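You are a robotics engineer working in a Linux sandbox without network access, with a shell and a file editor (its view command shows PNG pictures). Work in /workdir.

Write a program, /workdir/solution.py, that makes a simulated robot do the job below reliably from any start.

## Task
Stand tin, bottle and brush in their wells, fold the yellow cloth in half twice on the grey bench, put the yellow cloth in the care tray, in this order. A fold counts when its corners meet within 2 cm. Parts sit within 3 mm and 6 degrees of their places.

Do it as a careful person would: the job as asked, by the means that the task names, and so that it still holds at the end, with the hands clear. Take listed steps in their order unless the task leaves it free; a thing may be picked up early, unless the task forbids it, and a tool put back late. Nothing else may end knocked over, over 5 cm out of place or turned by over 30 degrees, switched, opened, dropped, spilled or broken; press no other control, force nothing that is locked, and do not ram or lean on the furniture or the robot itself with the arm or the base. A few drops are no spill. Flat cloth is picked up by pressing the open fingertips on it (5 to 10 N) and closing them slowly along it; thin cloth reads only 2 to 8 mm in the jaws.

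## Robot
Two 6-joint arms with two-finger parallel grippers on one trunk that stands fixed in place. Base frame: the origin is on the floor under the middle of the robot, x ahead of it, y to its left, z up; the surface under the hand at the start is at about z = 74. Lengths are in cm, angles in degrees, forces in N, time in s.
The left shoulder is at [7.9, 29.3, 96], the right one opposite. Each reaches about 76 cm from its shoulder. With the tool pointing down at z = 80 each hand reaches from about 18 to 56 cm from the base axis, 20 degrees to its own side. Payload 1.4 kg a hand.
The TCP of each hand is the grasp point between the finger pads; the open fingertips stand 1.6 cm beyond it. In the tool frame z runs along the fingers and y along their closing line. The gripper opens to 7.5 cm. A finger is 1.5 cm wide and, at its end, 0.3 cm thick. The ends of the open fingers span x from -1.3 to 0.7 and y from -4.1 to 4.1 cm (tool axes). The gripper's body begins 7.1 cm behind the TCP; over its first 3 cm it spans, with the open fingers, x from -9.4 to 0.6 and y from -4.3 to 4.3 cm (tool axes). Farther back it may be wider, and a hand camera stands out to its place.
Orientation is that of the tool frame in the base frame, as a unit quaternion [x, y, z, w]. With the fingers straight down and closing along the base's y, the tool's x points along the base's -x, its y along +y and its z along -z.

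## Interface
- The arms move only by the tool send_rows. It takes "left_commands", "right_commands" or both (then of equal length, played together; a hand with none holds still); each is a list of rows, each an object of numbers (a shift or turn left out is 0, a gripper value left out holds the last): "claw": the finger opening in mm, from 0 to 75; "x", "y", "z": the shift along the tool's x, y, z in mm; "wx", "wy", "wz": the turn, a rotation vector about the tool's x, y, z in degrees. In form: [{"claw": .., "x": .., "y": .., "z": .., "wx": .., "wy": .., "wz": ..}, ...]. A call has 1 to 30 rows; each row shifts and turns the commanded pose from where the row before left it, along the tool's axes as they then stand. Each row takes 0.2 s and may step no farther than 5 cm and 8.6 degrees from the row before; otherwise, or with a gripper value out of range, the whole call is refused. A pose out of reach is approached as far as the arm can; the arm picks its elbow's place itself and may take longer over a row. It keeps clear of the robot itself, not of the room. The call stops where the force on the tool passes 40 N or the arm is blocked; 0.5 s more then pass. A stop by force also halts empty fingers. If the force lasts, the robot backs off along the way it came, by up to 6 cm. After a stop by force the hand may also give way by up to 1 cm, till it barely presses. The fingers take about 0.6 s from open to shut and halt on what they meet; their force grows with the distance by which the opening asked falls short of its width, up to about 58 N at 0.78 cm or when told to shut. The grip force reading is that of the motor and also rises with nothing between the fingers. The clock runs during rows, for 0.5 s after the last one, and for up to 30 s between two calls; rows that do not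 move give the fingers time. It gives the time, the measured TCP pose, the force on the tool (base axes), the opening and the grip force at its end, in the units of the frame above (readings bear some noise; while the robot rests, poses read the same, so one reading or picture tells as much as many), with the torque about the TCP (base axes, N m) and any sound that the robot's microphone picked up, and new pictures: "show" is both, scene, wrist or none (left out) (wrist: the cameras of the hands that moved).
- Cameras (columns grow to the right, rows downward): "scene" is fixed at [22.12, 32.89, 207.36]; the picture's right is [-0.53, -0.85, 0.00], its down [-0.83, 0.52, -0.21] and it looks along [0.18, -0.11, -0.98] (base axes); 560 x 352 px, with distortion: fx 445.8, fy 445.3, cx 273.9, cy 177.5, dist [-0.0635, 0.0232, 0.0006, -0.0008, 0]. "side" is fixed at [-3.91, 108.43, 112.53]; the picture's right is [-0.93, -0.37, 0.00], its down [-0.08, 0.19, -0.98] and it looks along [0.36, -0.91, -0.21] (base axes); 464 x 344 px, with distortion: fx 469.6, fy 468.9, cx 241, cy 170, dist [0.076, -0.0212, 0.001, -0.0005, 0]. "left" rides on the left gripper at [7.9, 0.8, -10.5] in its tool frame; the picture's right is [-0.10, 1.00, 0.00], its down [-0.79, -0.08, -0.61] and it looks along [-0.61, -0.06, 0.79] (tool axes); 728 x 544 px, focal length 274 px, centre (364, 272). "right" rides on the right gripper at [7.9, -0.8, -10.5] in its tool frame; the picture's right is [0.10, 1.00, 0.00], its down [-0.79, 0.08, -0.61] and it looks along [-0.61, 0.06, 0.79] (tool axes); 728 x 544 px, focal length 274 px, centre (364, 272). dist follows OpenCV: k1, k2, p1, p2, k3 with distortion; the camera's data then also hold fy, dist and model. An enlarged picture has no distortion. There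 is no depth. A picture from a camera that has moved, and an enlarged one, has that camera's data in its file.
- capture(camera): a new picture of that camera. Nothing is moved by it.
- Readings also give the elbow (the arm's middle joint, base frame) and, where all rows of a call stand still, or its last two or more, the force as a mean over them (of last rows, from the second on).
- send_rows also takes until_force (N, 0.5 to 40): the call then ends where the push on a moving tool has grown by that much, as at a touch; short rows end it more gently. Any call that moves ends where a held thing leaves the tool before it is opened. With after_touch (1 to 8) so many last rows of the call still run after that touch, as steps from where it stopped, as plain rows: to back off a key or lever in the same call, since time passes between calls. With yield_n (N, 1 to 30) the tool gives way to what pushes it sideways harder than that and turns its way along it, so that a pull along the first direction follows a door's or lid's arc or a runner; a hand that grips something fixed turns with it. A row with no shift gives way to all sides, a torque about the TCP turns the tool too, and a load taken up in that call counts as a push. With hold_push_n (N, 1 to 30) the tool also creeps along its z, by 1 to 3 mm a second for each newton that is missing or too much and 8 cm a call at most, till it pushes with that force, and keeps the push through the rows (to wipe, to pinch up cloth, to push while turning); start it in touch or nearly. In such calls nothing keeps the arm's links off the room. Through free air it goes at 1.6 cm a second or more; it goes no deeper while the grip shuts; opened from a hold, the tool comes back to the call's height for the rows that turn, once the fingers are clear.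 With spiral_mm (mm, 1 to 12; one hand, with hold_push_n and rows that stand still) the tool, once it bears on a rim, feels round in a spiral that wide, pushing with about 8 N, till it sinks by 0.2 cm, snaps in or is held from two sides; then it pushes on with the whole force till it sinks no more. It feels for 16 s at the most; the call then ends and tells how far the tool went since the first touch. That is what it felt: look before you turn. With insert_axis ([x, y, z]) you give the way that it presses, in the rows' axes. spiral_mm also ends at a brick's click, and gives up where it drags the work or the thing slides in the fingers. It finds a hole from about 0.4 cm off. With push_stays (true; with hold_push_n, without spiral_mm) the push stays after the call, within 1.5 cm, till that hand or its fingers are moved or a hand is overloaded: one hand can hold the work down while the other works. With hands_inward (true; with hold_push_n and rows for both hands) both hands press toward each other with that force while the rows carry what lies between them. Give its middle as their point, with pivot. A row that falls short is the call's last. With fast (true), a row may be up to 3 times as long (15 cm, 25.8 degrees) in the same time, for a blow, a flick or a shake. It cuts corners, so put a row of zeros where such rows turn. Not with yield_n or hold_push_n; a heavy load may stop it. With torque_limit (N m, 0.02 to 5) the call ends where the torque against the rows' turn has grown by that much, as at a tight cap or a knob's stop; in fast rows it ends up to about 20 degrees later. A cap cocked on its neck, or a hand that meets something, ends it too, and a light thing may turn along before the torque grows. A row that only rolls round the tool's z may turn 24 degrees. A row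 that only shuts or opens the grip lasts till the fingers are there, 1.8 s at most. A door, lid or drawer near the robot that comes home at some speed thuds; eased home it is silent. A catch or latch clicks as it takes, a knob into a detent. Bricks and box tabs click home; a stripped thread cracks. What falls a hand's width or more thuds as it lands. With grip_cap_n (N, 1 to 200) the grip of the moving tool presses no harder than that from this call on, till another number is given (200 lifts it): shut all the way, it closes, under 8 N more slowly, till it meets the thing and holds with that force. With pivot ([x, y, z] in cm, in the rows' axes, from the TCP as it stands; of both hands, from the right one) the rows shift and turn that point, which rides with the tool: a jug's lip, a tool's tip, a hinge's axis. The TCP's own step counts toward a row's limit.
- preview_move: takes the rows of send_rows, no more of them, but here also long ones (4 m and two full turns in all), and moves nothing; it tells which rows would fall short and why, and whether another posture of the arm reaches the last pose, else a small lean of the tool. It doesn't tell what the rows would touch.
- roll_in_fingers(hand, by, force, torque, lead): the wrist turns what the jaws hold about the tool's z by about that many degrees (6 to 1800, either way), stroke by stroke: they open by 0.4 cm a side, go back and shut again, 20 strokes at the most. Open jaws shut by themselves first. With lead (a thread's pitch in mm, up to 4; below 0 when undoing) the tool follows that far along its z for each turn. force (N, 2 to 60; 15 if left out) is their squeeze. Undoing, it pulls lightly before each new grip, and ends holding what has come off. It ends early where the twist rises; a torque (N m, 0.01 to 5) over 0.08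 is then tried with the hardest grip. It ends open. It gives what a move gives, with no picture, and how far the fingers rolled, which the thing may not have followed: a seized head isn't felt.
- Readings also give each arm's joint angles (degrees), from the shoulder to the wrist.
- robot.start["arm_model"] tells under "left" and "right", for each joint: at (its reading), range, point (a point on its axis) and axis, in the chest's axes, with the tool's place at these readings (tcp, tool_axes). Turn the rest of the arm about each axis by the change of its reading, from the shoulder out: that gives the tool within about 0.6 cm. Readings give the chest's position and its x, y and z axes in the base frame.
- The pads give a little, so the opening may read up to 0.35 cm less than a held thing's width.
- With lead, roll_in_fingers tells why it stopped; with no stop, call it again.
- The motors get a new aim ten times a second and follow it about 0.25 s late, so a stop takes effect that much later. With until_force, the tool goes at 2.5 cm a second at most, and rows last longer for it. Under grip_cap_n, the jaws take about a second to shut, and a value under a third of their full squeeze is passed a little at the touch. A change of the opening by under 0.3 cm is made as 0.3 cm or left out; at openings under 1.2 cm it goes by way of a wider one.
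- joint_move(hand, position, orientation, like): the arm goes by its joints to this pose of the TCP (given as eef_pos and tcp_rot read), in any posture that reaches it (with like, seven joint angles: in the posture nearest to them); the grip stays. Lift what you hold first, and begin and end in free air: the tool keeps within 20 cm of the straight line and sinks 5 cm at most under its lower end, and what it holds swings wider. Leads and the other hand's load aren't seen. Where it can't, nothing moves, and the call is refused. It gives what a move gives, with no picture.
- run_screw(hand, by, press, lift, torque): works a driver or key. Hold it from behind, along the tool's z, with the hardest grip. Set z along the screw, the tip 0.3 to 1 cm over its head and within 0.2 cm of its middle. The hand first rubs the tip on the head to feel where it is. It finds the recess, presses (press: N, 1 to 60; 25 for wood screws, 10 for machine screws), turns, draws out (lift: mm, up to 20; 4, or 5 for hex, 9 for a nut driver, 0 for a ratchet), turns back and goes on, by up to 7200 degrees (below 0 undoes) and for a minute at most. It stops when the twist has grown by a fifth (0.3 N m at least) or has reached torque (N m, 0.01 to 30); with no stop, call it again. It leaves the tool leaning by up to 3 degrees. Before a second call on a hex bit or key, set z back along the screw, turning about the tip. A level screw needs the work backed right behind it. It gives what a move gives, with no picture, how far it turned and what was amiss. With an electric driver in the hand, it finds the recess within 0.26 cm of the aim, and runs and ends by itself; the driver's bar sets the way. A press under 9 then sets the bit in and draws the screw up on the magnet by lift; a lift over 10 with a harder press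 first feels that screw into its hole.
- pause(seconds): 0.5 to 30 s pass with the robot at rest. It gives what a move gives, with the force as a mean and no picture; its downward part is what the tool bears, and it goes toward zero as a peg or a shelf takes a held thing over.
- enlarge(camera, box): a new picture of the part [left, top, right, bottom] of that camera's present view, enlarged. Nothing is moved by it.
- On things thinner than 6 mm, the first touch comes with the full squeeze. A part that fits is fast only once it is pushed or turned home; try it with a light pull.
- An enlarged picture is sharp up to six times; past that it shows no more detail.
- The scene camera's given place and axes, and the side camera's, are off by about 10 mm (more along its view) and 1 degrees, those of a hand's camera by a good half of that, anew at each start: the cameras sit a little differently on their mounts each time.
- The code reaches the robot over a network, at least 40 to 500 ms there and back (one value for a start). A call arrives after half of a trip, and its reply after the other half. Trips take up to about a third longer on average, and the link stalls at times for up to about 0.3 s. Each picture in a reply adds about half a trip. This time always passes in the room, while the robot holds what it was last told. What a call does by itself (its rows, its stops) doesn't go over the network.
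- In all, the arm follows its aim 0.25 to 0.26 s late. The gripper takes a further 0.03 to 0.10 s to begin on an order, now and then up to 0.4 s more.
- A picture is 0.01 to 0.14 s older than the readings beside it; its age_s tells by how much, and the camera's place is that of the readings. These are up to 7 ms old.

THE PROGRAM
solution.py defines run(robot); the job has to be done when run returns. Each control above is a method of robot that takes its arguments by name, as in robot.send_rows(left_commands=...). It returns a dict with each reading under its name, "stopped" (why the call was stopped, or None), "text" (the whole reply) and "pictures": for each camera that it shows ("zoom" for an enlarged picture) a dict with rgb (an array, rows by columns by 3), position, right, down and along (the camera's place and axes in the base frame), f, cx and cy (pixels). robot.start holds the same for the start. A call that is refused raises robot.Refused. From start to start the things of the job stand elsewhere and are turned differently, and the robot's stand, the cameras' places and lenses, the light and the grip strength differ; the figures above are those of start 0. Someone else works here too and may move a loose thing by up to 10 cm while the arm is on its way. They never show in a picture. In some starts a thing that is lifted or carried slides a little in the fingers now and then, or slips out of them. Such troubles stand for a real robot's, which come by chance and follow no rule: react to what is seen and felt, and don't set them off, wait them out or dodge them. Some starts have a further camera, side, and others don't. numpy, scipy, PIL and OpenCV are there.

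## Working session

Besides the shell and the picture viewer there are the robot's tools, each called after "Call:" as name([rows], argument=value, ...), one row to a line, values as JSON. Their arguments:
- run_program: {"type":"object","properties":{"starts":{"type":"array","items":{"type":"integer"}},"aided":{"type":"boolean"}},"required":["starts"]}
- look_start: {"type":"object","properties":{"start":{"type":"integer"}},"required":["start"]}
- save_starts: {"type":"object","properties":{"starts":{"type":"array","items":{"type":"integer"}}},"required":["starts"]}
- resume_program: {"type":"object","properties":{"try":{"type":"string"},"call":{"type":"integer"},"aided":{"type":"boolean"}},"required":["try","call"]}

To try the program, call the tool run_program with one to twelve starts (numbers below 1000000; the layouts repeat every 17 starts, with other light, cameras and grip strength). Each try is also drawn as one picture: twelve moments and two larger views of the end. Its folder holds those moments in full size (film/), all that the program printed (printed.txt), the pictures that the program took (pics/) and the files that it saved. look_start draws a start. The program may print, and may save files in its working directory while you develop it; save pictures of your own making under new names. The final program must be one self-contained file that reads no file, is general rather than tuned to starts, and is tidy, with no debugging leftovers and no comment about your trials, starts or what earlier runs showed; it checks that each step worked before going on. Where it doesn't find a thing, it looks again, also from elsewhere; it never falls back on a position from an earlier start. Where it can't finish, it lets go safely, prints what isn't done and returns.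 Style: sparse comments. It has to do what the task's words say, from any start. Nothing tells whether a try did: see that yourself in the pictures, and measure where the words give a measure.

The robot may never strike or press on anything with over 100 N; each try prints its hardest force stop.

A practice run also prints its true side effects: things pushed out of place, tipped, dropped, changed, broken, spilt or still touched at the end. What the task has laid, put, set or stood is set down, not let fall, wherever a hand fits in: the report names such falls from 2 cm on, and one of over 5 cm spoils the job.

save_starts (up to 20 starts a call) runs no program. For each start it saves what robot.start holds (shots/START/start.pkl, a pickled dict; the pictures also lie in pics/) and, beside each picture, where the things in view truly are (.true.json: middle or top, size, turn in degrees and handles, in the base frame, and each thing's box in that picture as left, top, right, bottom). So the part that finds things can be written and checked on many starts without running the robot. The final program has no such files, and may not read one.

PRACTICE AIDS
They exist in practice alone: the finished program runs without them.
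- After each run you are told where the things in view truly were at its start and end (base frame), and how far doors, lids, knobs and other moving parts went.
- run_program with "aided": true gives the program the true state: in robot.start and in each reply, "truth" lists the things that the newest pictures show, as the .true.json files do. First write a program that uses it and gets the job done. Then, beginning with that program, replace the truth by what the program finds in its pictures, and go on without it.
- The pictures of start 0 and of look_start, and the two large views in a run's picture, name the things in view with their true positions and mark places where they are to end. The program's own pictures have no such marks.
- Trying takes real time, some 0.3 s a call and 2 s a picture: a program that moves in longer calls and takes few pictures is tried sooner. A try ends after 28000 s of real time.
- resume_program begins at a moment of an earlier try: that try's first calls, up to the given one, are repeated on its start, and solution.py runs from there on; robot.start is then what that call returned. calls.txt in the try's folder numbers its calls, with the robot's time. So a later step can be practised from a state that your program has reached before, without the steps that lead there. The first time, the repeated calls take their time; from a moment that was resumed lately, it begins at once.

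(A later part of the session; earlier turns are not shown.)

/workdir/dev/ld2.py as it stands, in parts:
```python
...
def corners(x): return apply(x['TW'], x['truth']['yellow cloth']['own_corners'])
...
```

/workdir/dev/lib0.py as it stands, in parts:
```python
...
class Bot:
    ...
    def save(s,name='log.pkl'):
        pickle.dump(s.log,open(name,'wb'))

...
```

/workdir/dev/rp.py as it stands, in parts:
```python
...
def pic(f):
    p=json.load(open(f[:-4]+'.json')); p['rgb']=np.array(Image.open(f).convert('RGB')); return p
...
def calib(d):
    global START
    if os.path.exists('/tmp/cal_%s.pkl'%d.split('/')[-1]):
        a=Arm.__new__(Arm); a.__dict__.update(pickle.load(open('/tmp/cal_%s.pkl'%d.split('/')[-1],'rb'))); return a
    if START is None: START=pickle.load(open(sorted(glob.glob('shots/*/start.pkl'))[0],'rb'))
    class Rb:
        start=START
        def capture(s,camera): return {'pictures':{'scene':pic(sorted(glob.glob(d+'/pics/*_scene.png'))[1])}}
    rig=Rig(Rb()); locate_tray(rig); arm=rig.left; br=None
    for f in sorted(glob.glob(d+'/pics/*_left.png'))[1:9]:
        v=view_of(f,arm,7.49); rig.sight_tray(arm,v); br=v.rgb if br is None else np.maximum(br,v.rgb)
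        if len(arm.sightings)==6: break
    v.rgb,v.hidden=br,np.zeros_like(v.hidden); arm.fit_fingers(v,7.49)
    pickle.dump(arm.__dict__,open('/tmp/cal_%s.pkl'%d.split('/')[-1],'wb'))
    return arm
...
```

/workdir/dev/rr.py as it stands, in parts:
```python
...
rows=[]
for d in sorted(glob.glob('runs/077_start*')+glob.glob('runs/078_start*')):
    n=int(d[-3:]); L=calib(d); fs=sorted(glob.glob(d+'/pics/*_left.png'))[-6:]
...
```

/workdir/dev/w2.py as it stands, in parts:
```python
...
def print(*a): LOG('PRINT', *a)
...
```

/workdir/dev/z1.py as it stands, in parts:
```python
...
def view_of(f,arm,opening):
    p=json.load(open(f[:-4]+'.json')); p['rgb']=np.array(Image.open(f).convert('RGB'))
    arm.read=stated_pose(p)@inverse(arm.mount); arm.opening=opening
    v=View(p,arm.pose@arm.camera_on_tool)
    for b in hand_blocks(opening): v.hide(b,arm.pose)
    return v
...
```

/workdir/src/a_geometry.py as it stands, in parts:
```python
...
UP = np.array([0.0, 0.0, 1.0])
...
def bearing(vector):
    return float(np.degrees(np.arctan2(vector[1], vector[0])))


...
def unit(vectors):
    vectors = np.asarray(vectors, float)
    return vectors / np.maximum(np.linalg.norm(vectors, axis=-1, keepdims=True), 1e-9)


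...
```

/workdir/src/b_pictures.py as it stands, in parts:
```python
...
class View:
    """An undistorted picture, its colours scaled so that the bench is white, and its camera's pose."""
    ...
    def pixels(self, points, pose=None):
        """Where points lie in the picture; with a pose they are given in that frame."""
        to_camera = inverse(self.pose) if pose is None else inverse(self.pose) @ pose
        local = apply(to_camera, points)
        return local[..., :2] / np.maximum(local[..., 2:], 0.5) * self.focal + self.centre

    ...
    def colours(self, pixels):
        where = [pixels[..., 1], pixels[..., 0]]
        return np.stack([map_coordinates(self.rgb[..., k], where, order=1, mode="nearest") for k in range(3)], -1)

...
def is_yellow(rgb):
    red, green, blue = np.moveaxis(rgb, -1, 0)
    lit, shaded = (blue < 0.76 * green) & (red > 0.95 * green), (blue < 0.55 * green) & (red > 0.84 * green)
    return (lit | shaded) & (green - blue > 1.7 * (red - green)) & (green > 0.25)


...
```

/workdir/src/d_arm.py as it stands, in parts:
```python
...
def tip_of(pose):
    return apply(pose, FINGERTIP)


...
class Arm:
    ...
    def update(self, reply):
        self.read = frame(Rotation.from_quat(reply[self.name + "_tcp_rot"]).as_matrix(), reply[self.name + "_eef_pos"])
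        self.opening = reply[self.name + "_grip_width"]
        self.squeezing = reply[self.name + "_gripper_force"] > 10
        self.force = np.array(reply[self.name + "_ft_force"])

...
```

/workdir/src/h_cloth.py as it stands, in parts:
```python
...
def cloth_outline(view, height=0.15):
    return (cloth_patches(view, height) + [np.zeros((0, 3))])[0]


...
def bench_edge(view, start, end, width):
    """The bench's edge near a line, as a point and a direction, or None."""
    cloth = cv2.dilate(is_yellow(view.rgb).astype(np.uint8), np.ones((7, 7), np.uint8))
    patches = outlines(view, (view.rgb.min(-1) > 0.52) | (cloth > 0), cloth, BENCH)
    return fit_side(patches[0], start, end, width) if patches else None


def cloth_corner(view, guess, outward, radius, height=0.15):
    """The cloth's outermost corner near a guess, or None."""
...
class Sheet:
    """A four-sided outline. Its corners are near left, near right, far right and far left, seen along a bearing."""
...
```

View /workdir/t1.png

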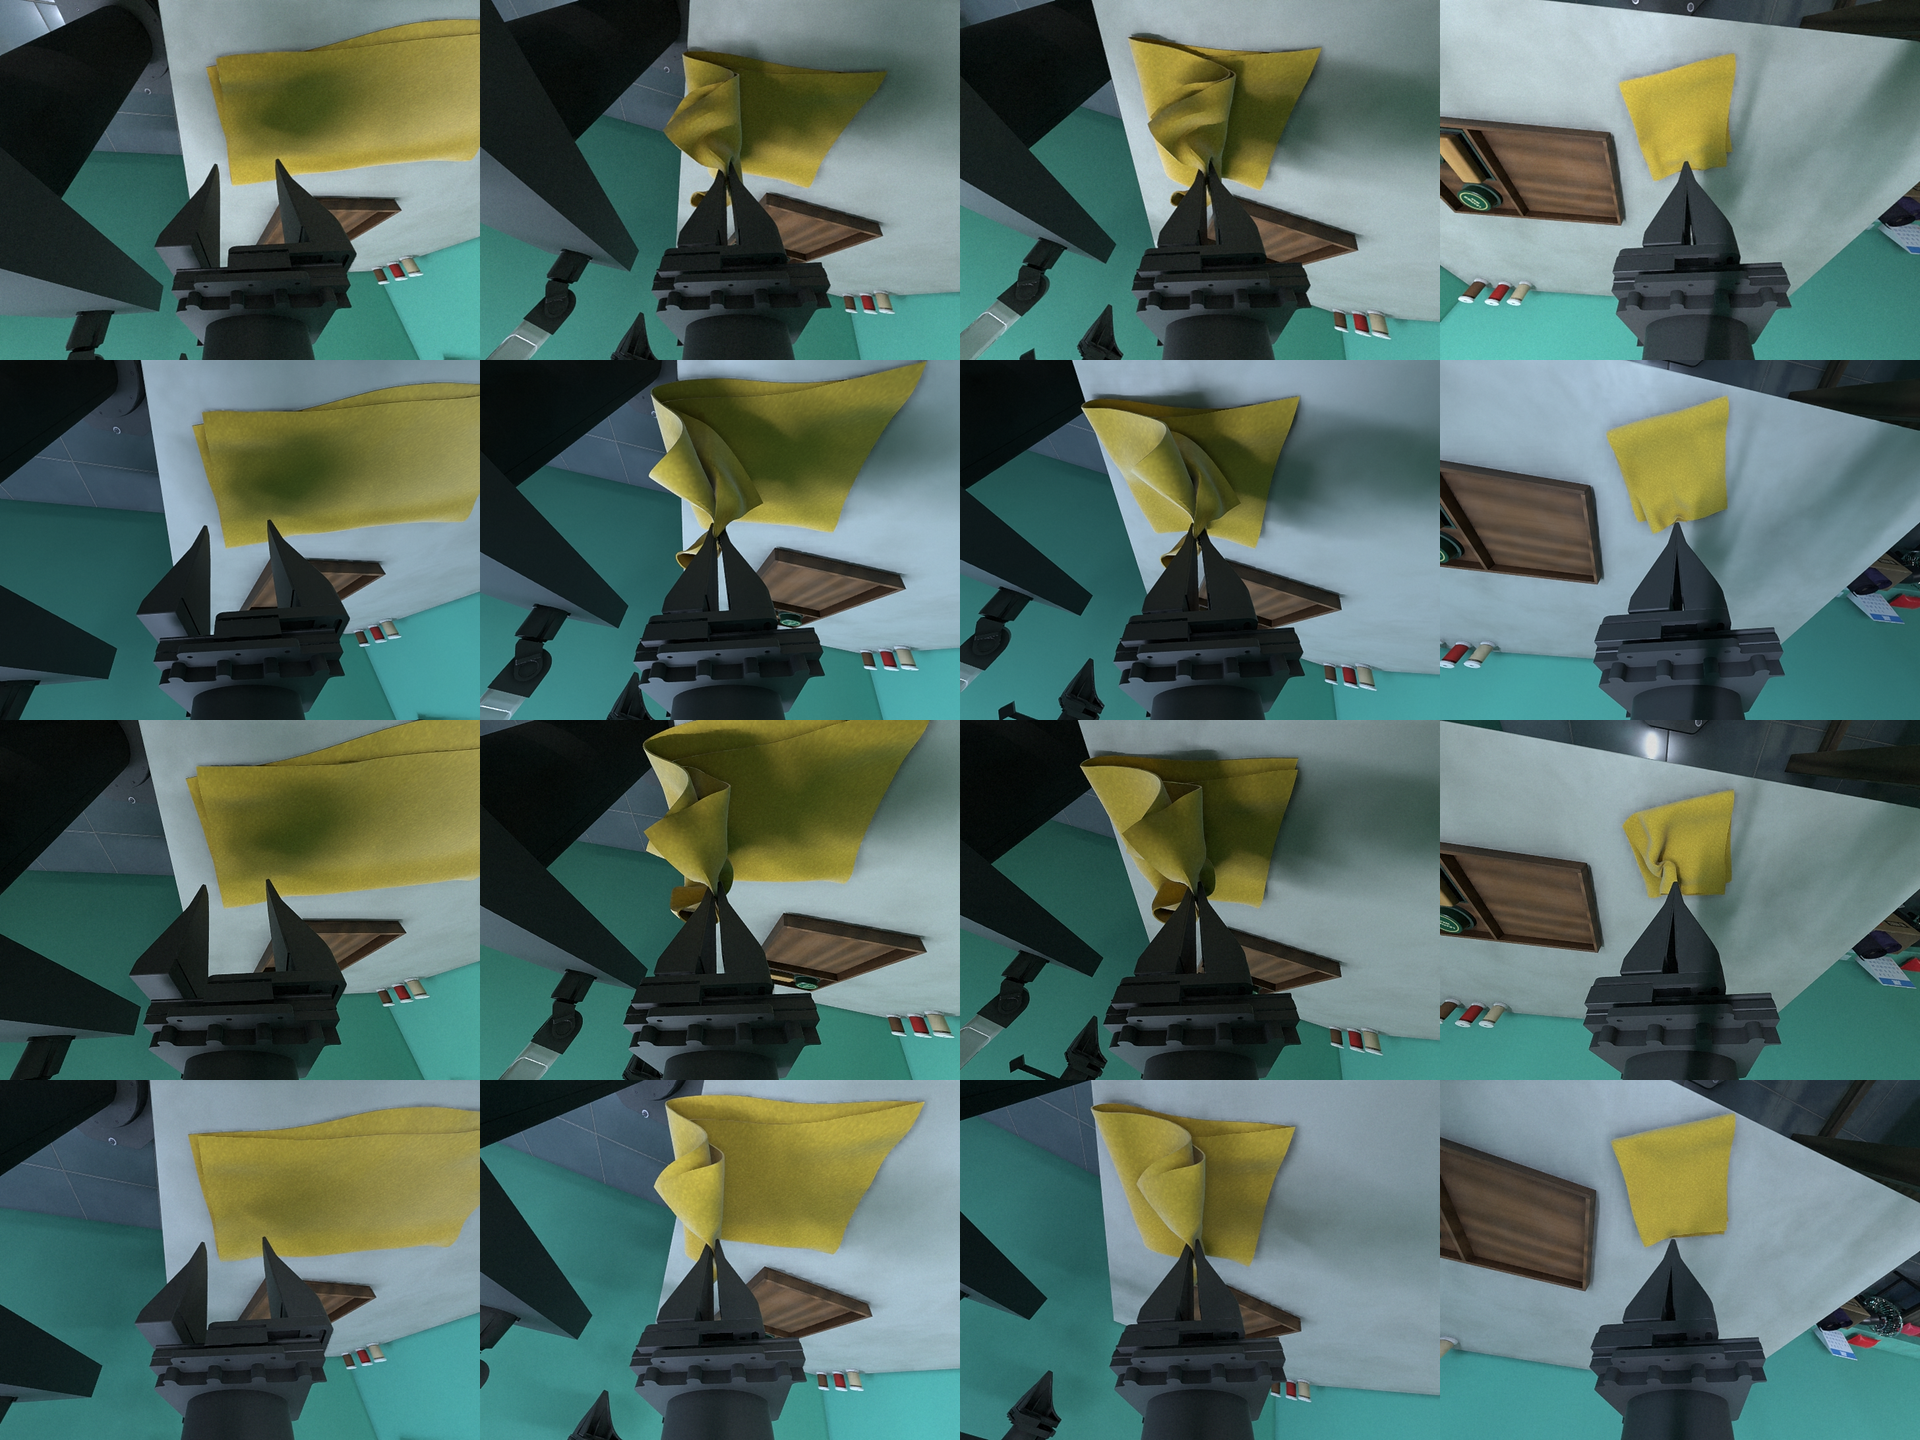

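```bash
cd /workdir && cat > dev/rs.py <<'EOF'
import sys; sys.path.insert(0,'dev')
from rp import *
U=dict(zip([120,121,122,123,124,125,126,128,129,130,131],[.39,.57,-.85,-.46,1.13,.39,2.97,.92,.92,1.2,.6])); U[127]=9
U.update(zip(range(132,144),[.07,2.97,-.5,-.35,-.07,1.27,-.99,-.07,.64,1.7,-.35,0]))
tiles=[]
for d in sorted(glob.glob('runs/077_start*')+glob.glob('runs/078_start*')):
    n=int(d[-3:]); L=calib(d); fs=sorted(glob.glob(d+'/pics/*_left.png'))[-6:]
    sh=Sheet(cloth_outline(view_of(fs[1],L,0.0),0.4),12); w=sh.far
    v=view_of(fs[2],L,4.9); c=cloth_corner(v,sh.corners[0],-unit(sh.right+w),5)
    a,l=np.meshgrid(np.arange(7,-1.5,-0.035),np.arange(1.5,-9.5,-0.035),indexing='ij')
    P=c+a[...,None]*w+l[...,None]*np.cross(UP,w)+0.15*UP
    g=v.colours(v.pixels(P)); g=g/cv2.GaussianBlur(g[...,0],(0,0),25)[...,None]
    im=np.clip((g-0.45)*300,0,255).astype(np.uint8).copy()
    cv2.putText(im,'%d %.1f'%(n,U[n]),(150,20),0,0.7,(0,0,255),2); tiles.append(im)
    print(n,L.errors[12:],L.mount_weight[3,3]>10)
Image.fromarray(np.concatenate([np.concatenate(tiles[k:k+6],1) for k in range(0,24,6)],0)).save('t1.png')
EOF
python3 dev/rs.py
```

```text
120 [-0.2  0.3 -0.2  0.2  0.4  0.4] True
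121 [-0.1 -0.1 -0.1 -0.6 -0.3 -0.3] True
122 [-0.1  0.3 -0.2  0.2 -0.2  0.1] True
123 [ 0.1  0.4 -0.1  0.1 -0.1 -1.2] True
124 [ 0.4  0.5 -0.5  0.2  0.1 -0.4] True
125 [ 0.3 -0.1 -0.5 -0.5 -0.2 -0.1] True
126 [ 0.3 -0.2 -0.3  0.4 -0.1 -0.3] True
127 [ 0.7  0.9  0.3  0.2 -0.1 -0.6] True
128 [ 0.2  0.3  0.2  0.  -0.  -0.6] True
129 [-0.5 -0.  -0.5  0.2 -0.1 -0.1] True
130 [ 0.7  0.2  0.1 -0.6 -0.4  1.3] True
131 [ 0.2  0.2 -0.6 -0.1  0.2  0.6] True
132 [ 0.8  0.   0.3 -0.4 -0.6 -0.6] True
133 [ 0.1 -0.5 -0.4 -0.5  0.  -1.2] True
134 [-0.1  0.2  0.   0.1  0.3 -0.4] True
135 [-0.1  0.3  0.1  0.4 -0.1  0.6] True
136 [ 0.1 -0.  -0.1  0.5 -0.1  0.5] True
137 [ 0.3  0.6 -0.1  0.   0.6  0.6] True
138 [-0.1  0.1  0.  -0.1  0.2 -0.3] True
139 [-0.1  0.2 -0.4  0.   0.  -0.4] True
140 [ 0.1  0.1  0.1 -0.8  0.1 -0.1] True
141 [ 0.3  0.3 -0.4  0.6  0.2 -1.2] True
142 [ 0.4  0.2 -0.2  0.7  0.6 -0.1] True
143 [ 0.4  0.3 -0.1  0.4 -0.5 -0. ] True
```

View /workdir/t1.png

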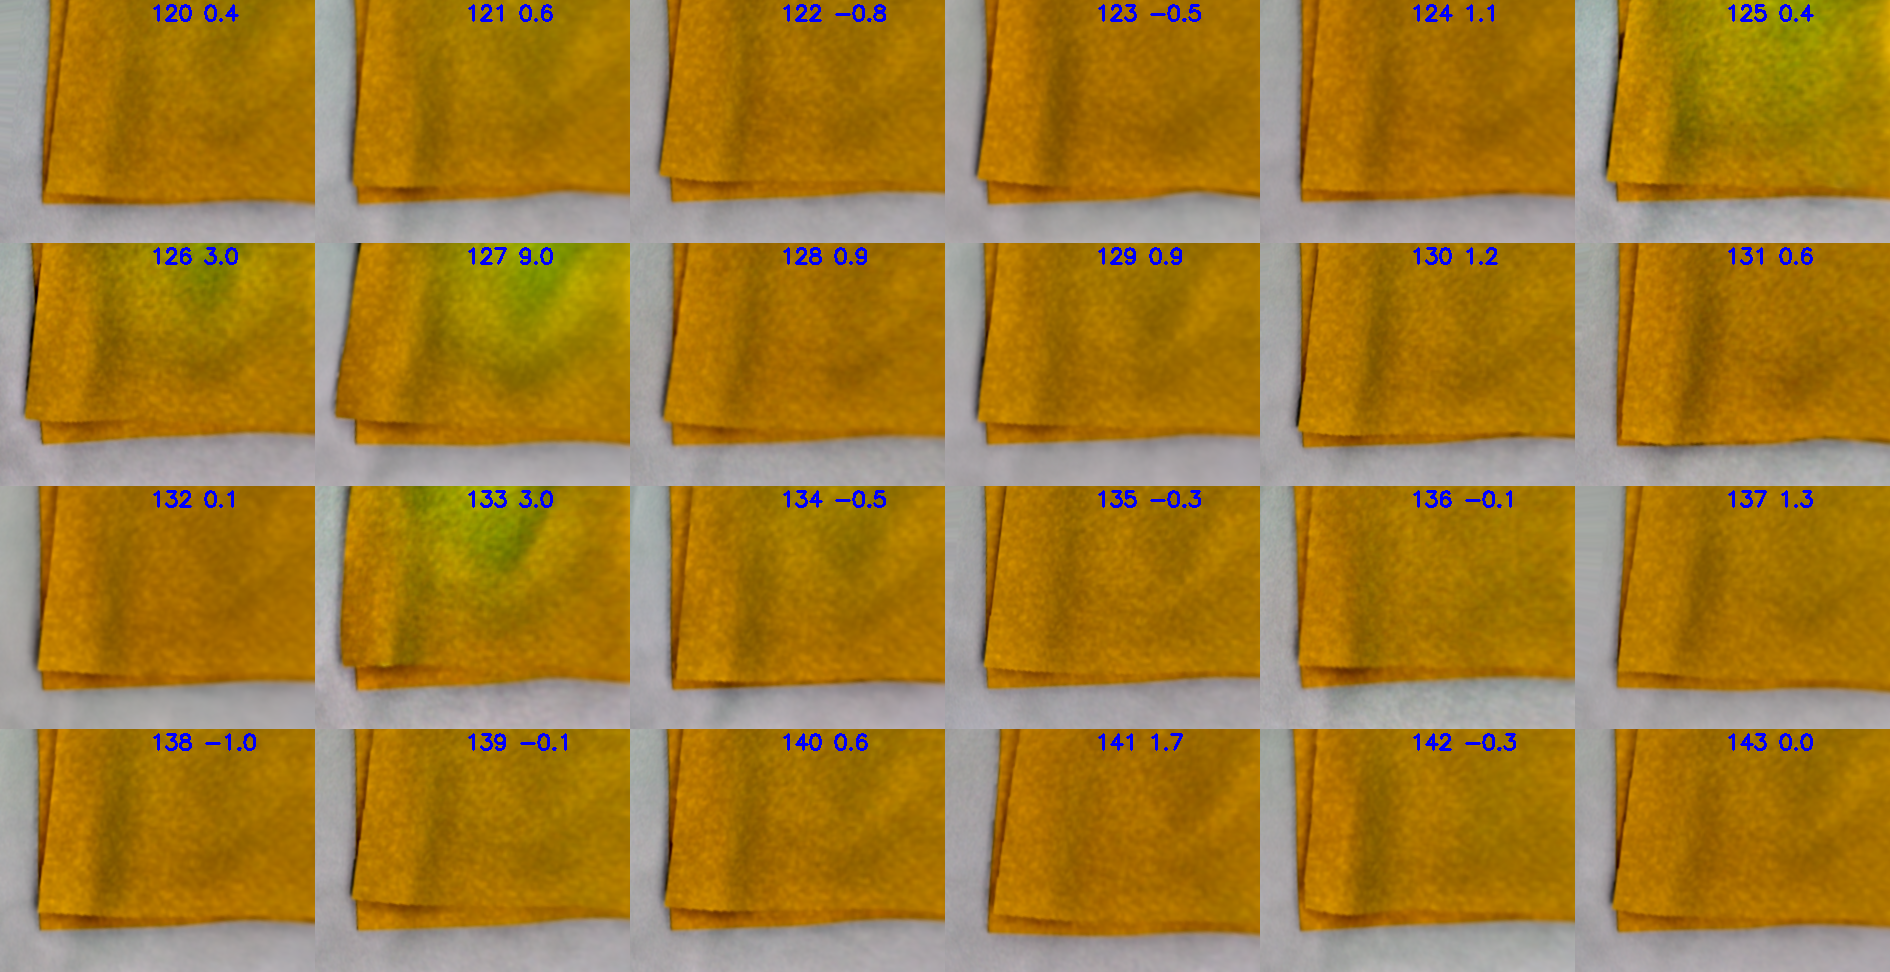

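```bash
cd /workdir && cat > dev/rt.py <<'EOF'
import sys; sys.path.insert(0,'dev')
from rp import *
tiles=[]
for d in sorted(glob.glob('runs/077_start*')+glob.glob('runs/078_start*')):
    n=int(d[-3:]); L=calib(d); fa=sorted(glob.glob(d+'/pics/*_left.png')); fs=fa[-6:]
    sh=Sheet(cloth_outline(view_of(fs[1],L,0.0),0.4),12); w=sh.far
    v=view_of(fs[2],L,4.9); c=cloth_corner(v,sh.corners[0],-unit(sh.right+w),5); z=tip_of(L.pose)
    e=bench_edge(v,c+[-5,-12,0],c+[-5,12,0],5)
    f=[x for x in fa[7:] if int(x[-12:-9])>100]
    v=view_of(f[1],L,0); t=tip_of(L.pose); e2=bench_edge(v,np.array([28,12,74.]),np.array([28,32,74.]),8)
    print(n,n%17,'corner',c[:2],'edge',None if e is None else (e[0][:2],round(bearing(e[1]))),'first',None if e2 is None else e2[0][:2],'tip',z)
for d in ['runs/078_start133','runs/077_start127','runs/077_start126','runs/078_start141']:
    fz=sorted(glob.glob(d+'/pics/*_left.png'))[-9:-6]
    row=[]
    for f in fz:
        g=f[:-12]+'%03d_right.png'%(int(f[-12:-9])+1)
        p=pic(g); v=View(p,np.eye(4)); m=is_yellow(v.rgb).astype(np.uint8)
        im=np.clip(p['rgb']*1.5,0,255).astype(np.uint8).copy()
        cv2.drawContours(im,cv2.findContours(cv2.morphologyEx(m,cv2.MORPH_OPEN,np.ones((3,3),np.uint8)),cv2.RETR_EXTERNAL,cv2.CHAIN_APPROX_NONE)[0],-1,(255,0,0),1)
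        row.append(im[:360,60:690])
    tiles.append(np.concatenate(row,1))
Image.fromarray(np.concatenate(tiles,0)).save('t1.png')
EOF
python3 dev/rt.py
```

```text
120 1 corner [32.8 12.9] edge (array([30.1, 12.9]), 89) first [29.8 22. ] tip [36.8  6.9 79.2]
121 2 corner [29.  16.2] edge (array([25.5, 16.2]), 89) first [25.3 22. ] tip [32.9 10.3 78.4]
122 3 corner [33.2 12.7] edge (array([30.8, 12.7]), 90) first [30.4 22. ] tip [37.1  6.8 78.4]
123 4 corner [30.8 10.7] edge (array([28.2, 10.7]), 91) first [27.9 22. ] tip [34.2  4.3 79.1]
124 5 corner [33.2 13.5] edge (array([30.5, 13.5]), 90) first [30.5 22. ] tip [37.2  7.6 78.6]
125 6 corner [30.6 22.7] edge (array([27.6, 22.7]), 89) first [27.2 22. ] tip [34.6 17.1 78.7]
126 7 corner [36.2 12. ] edge (array([33.9, 12. ]), 91) first [33.6 22. ] tip [40.   6.2 78.7]
127 8 corner [35.8 10.4] edge (array([32.8, 10.4]), 90) first [32.8 22. ] tip [39.5  5.1 79.1]
128 9 corner [29.  10.2] edge (array([23. , 10.2]), 90) first [23. 22.] tip [33.   4.2 78.9]
129 10 corner [29. 16.] edge (array([25.1, 16. ]), 91) first [24.8 22. ] tip [32.9 10.1 78.3]
130 11 corner [34.4 14.3] edge (array([31.9, 14.3]), 90) first [31.5 22. ] tip [38.1  8.4 78.6]
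131 12 corner [29.5 10.6] edge (array([22.3, 10.6]), 89) first [22.5 22. ] tip [32.8  4.5 78.9]
132 13 corner [29.  12.6] edge None first None tip [33.1  6.7 78.8]
133 14 corner [30.3 11.6] edge (array([27.4, 11.6]), 91) first [27.1 22. ] tip [33.9  6.  78.8]
134 15 corner [32.6 15.2] edge (array([29.7, 15.2]), 90) first [29.9 22. ] tip [36.5  9.  78.8]
135 16 corner [34.4 10.4] edge (array([32.4, 10.4]), 90) first [31.9 22. ] tip [38.2  4.2 78.8]
136 0 corner [29.3 22.6] edge (array([22.8, 22.6]), 89) first [22.6 22. ] tip [32.2 16.4 78.9]
137 1 corner [35.7 10.7] edge (array([32.8, 10.7]), 90) first [32.7 22. ] tip [39.7  4.6 79.3]
138 2 corner [30.2 18.4] edge (array([27.1, 18.4]), 89) first [27. 22.] tip [34.  12.6 78.9]
139 3 corner [35.6 11.6] edge (array([33. , 11.6]), 90) first [32.7 22. ] tip [39.6  5.9 78.8]
140 4 corner [33.9 10.4] edge (array([31.8, 10.4]), 90) first [31.4 22. ] tip [37.6  4.4 78.8]
141 5 corner [32.8 12.7] edge (array([30.3, 12.7]), 90) first [30.1 22. ] tip [37.   6.8 78.7]
142 6 corner [31.1 21.5] edge (array([28.2, 21.5]), 88) first [28. 22.] tip [34.6 15.6 78.8]
143 7 corner [34.1 10.4] edge (array([32.1, 10.4]), 90) first [31.8 22. ] tip [38.3  4.3 78.9]
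```

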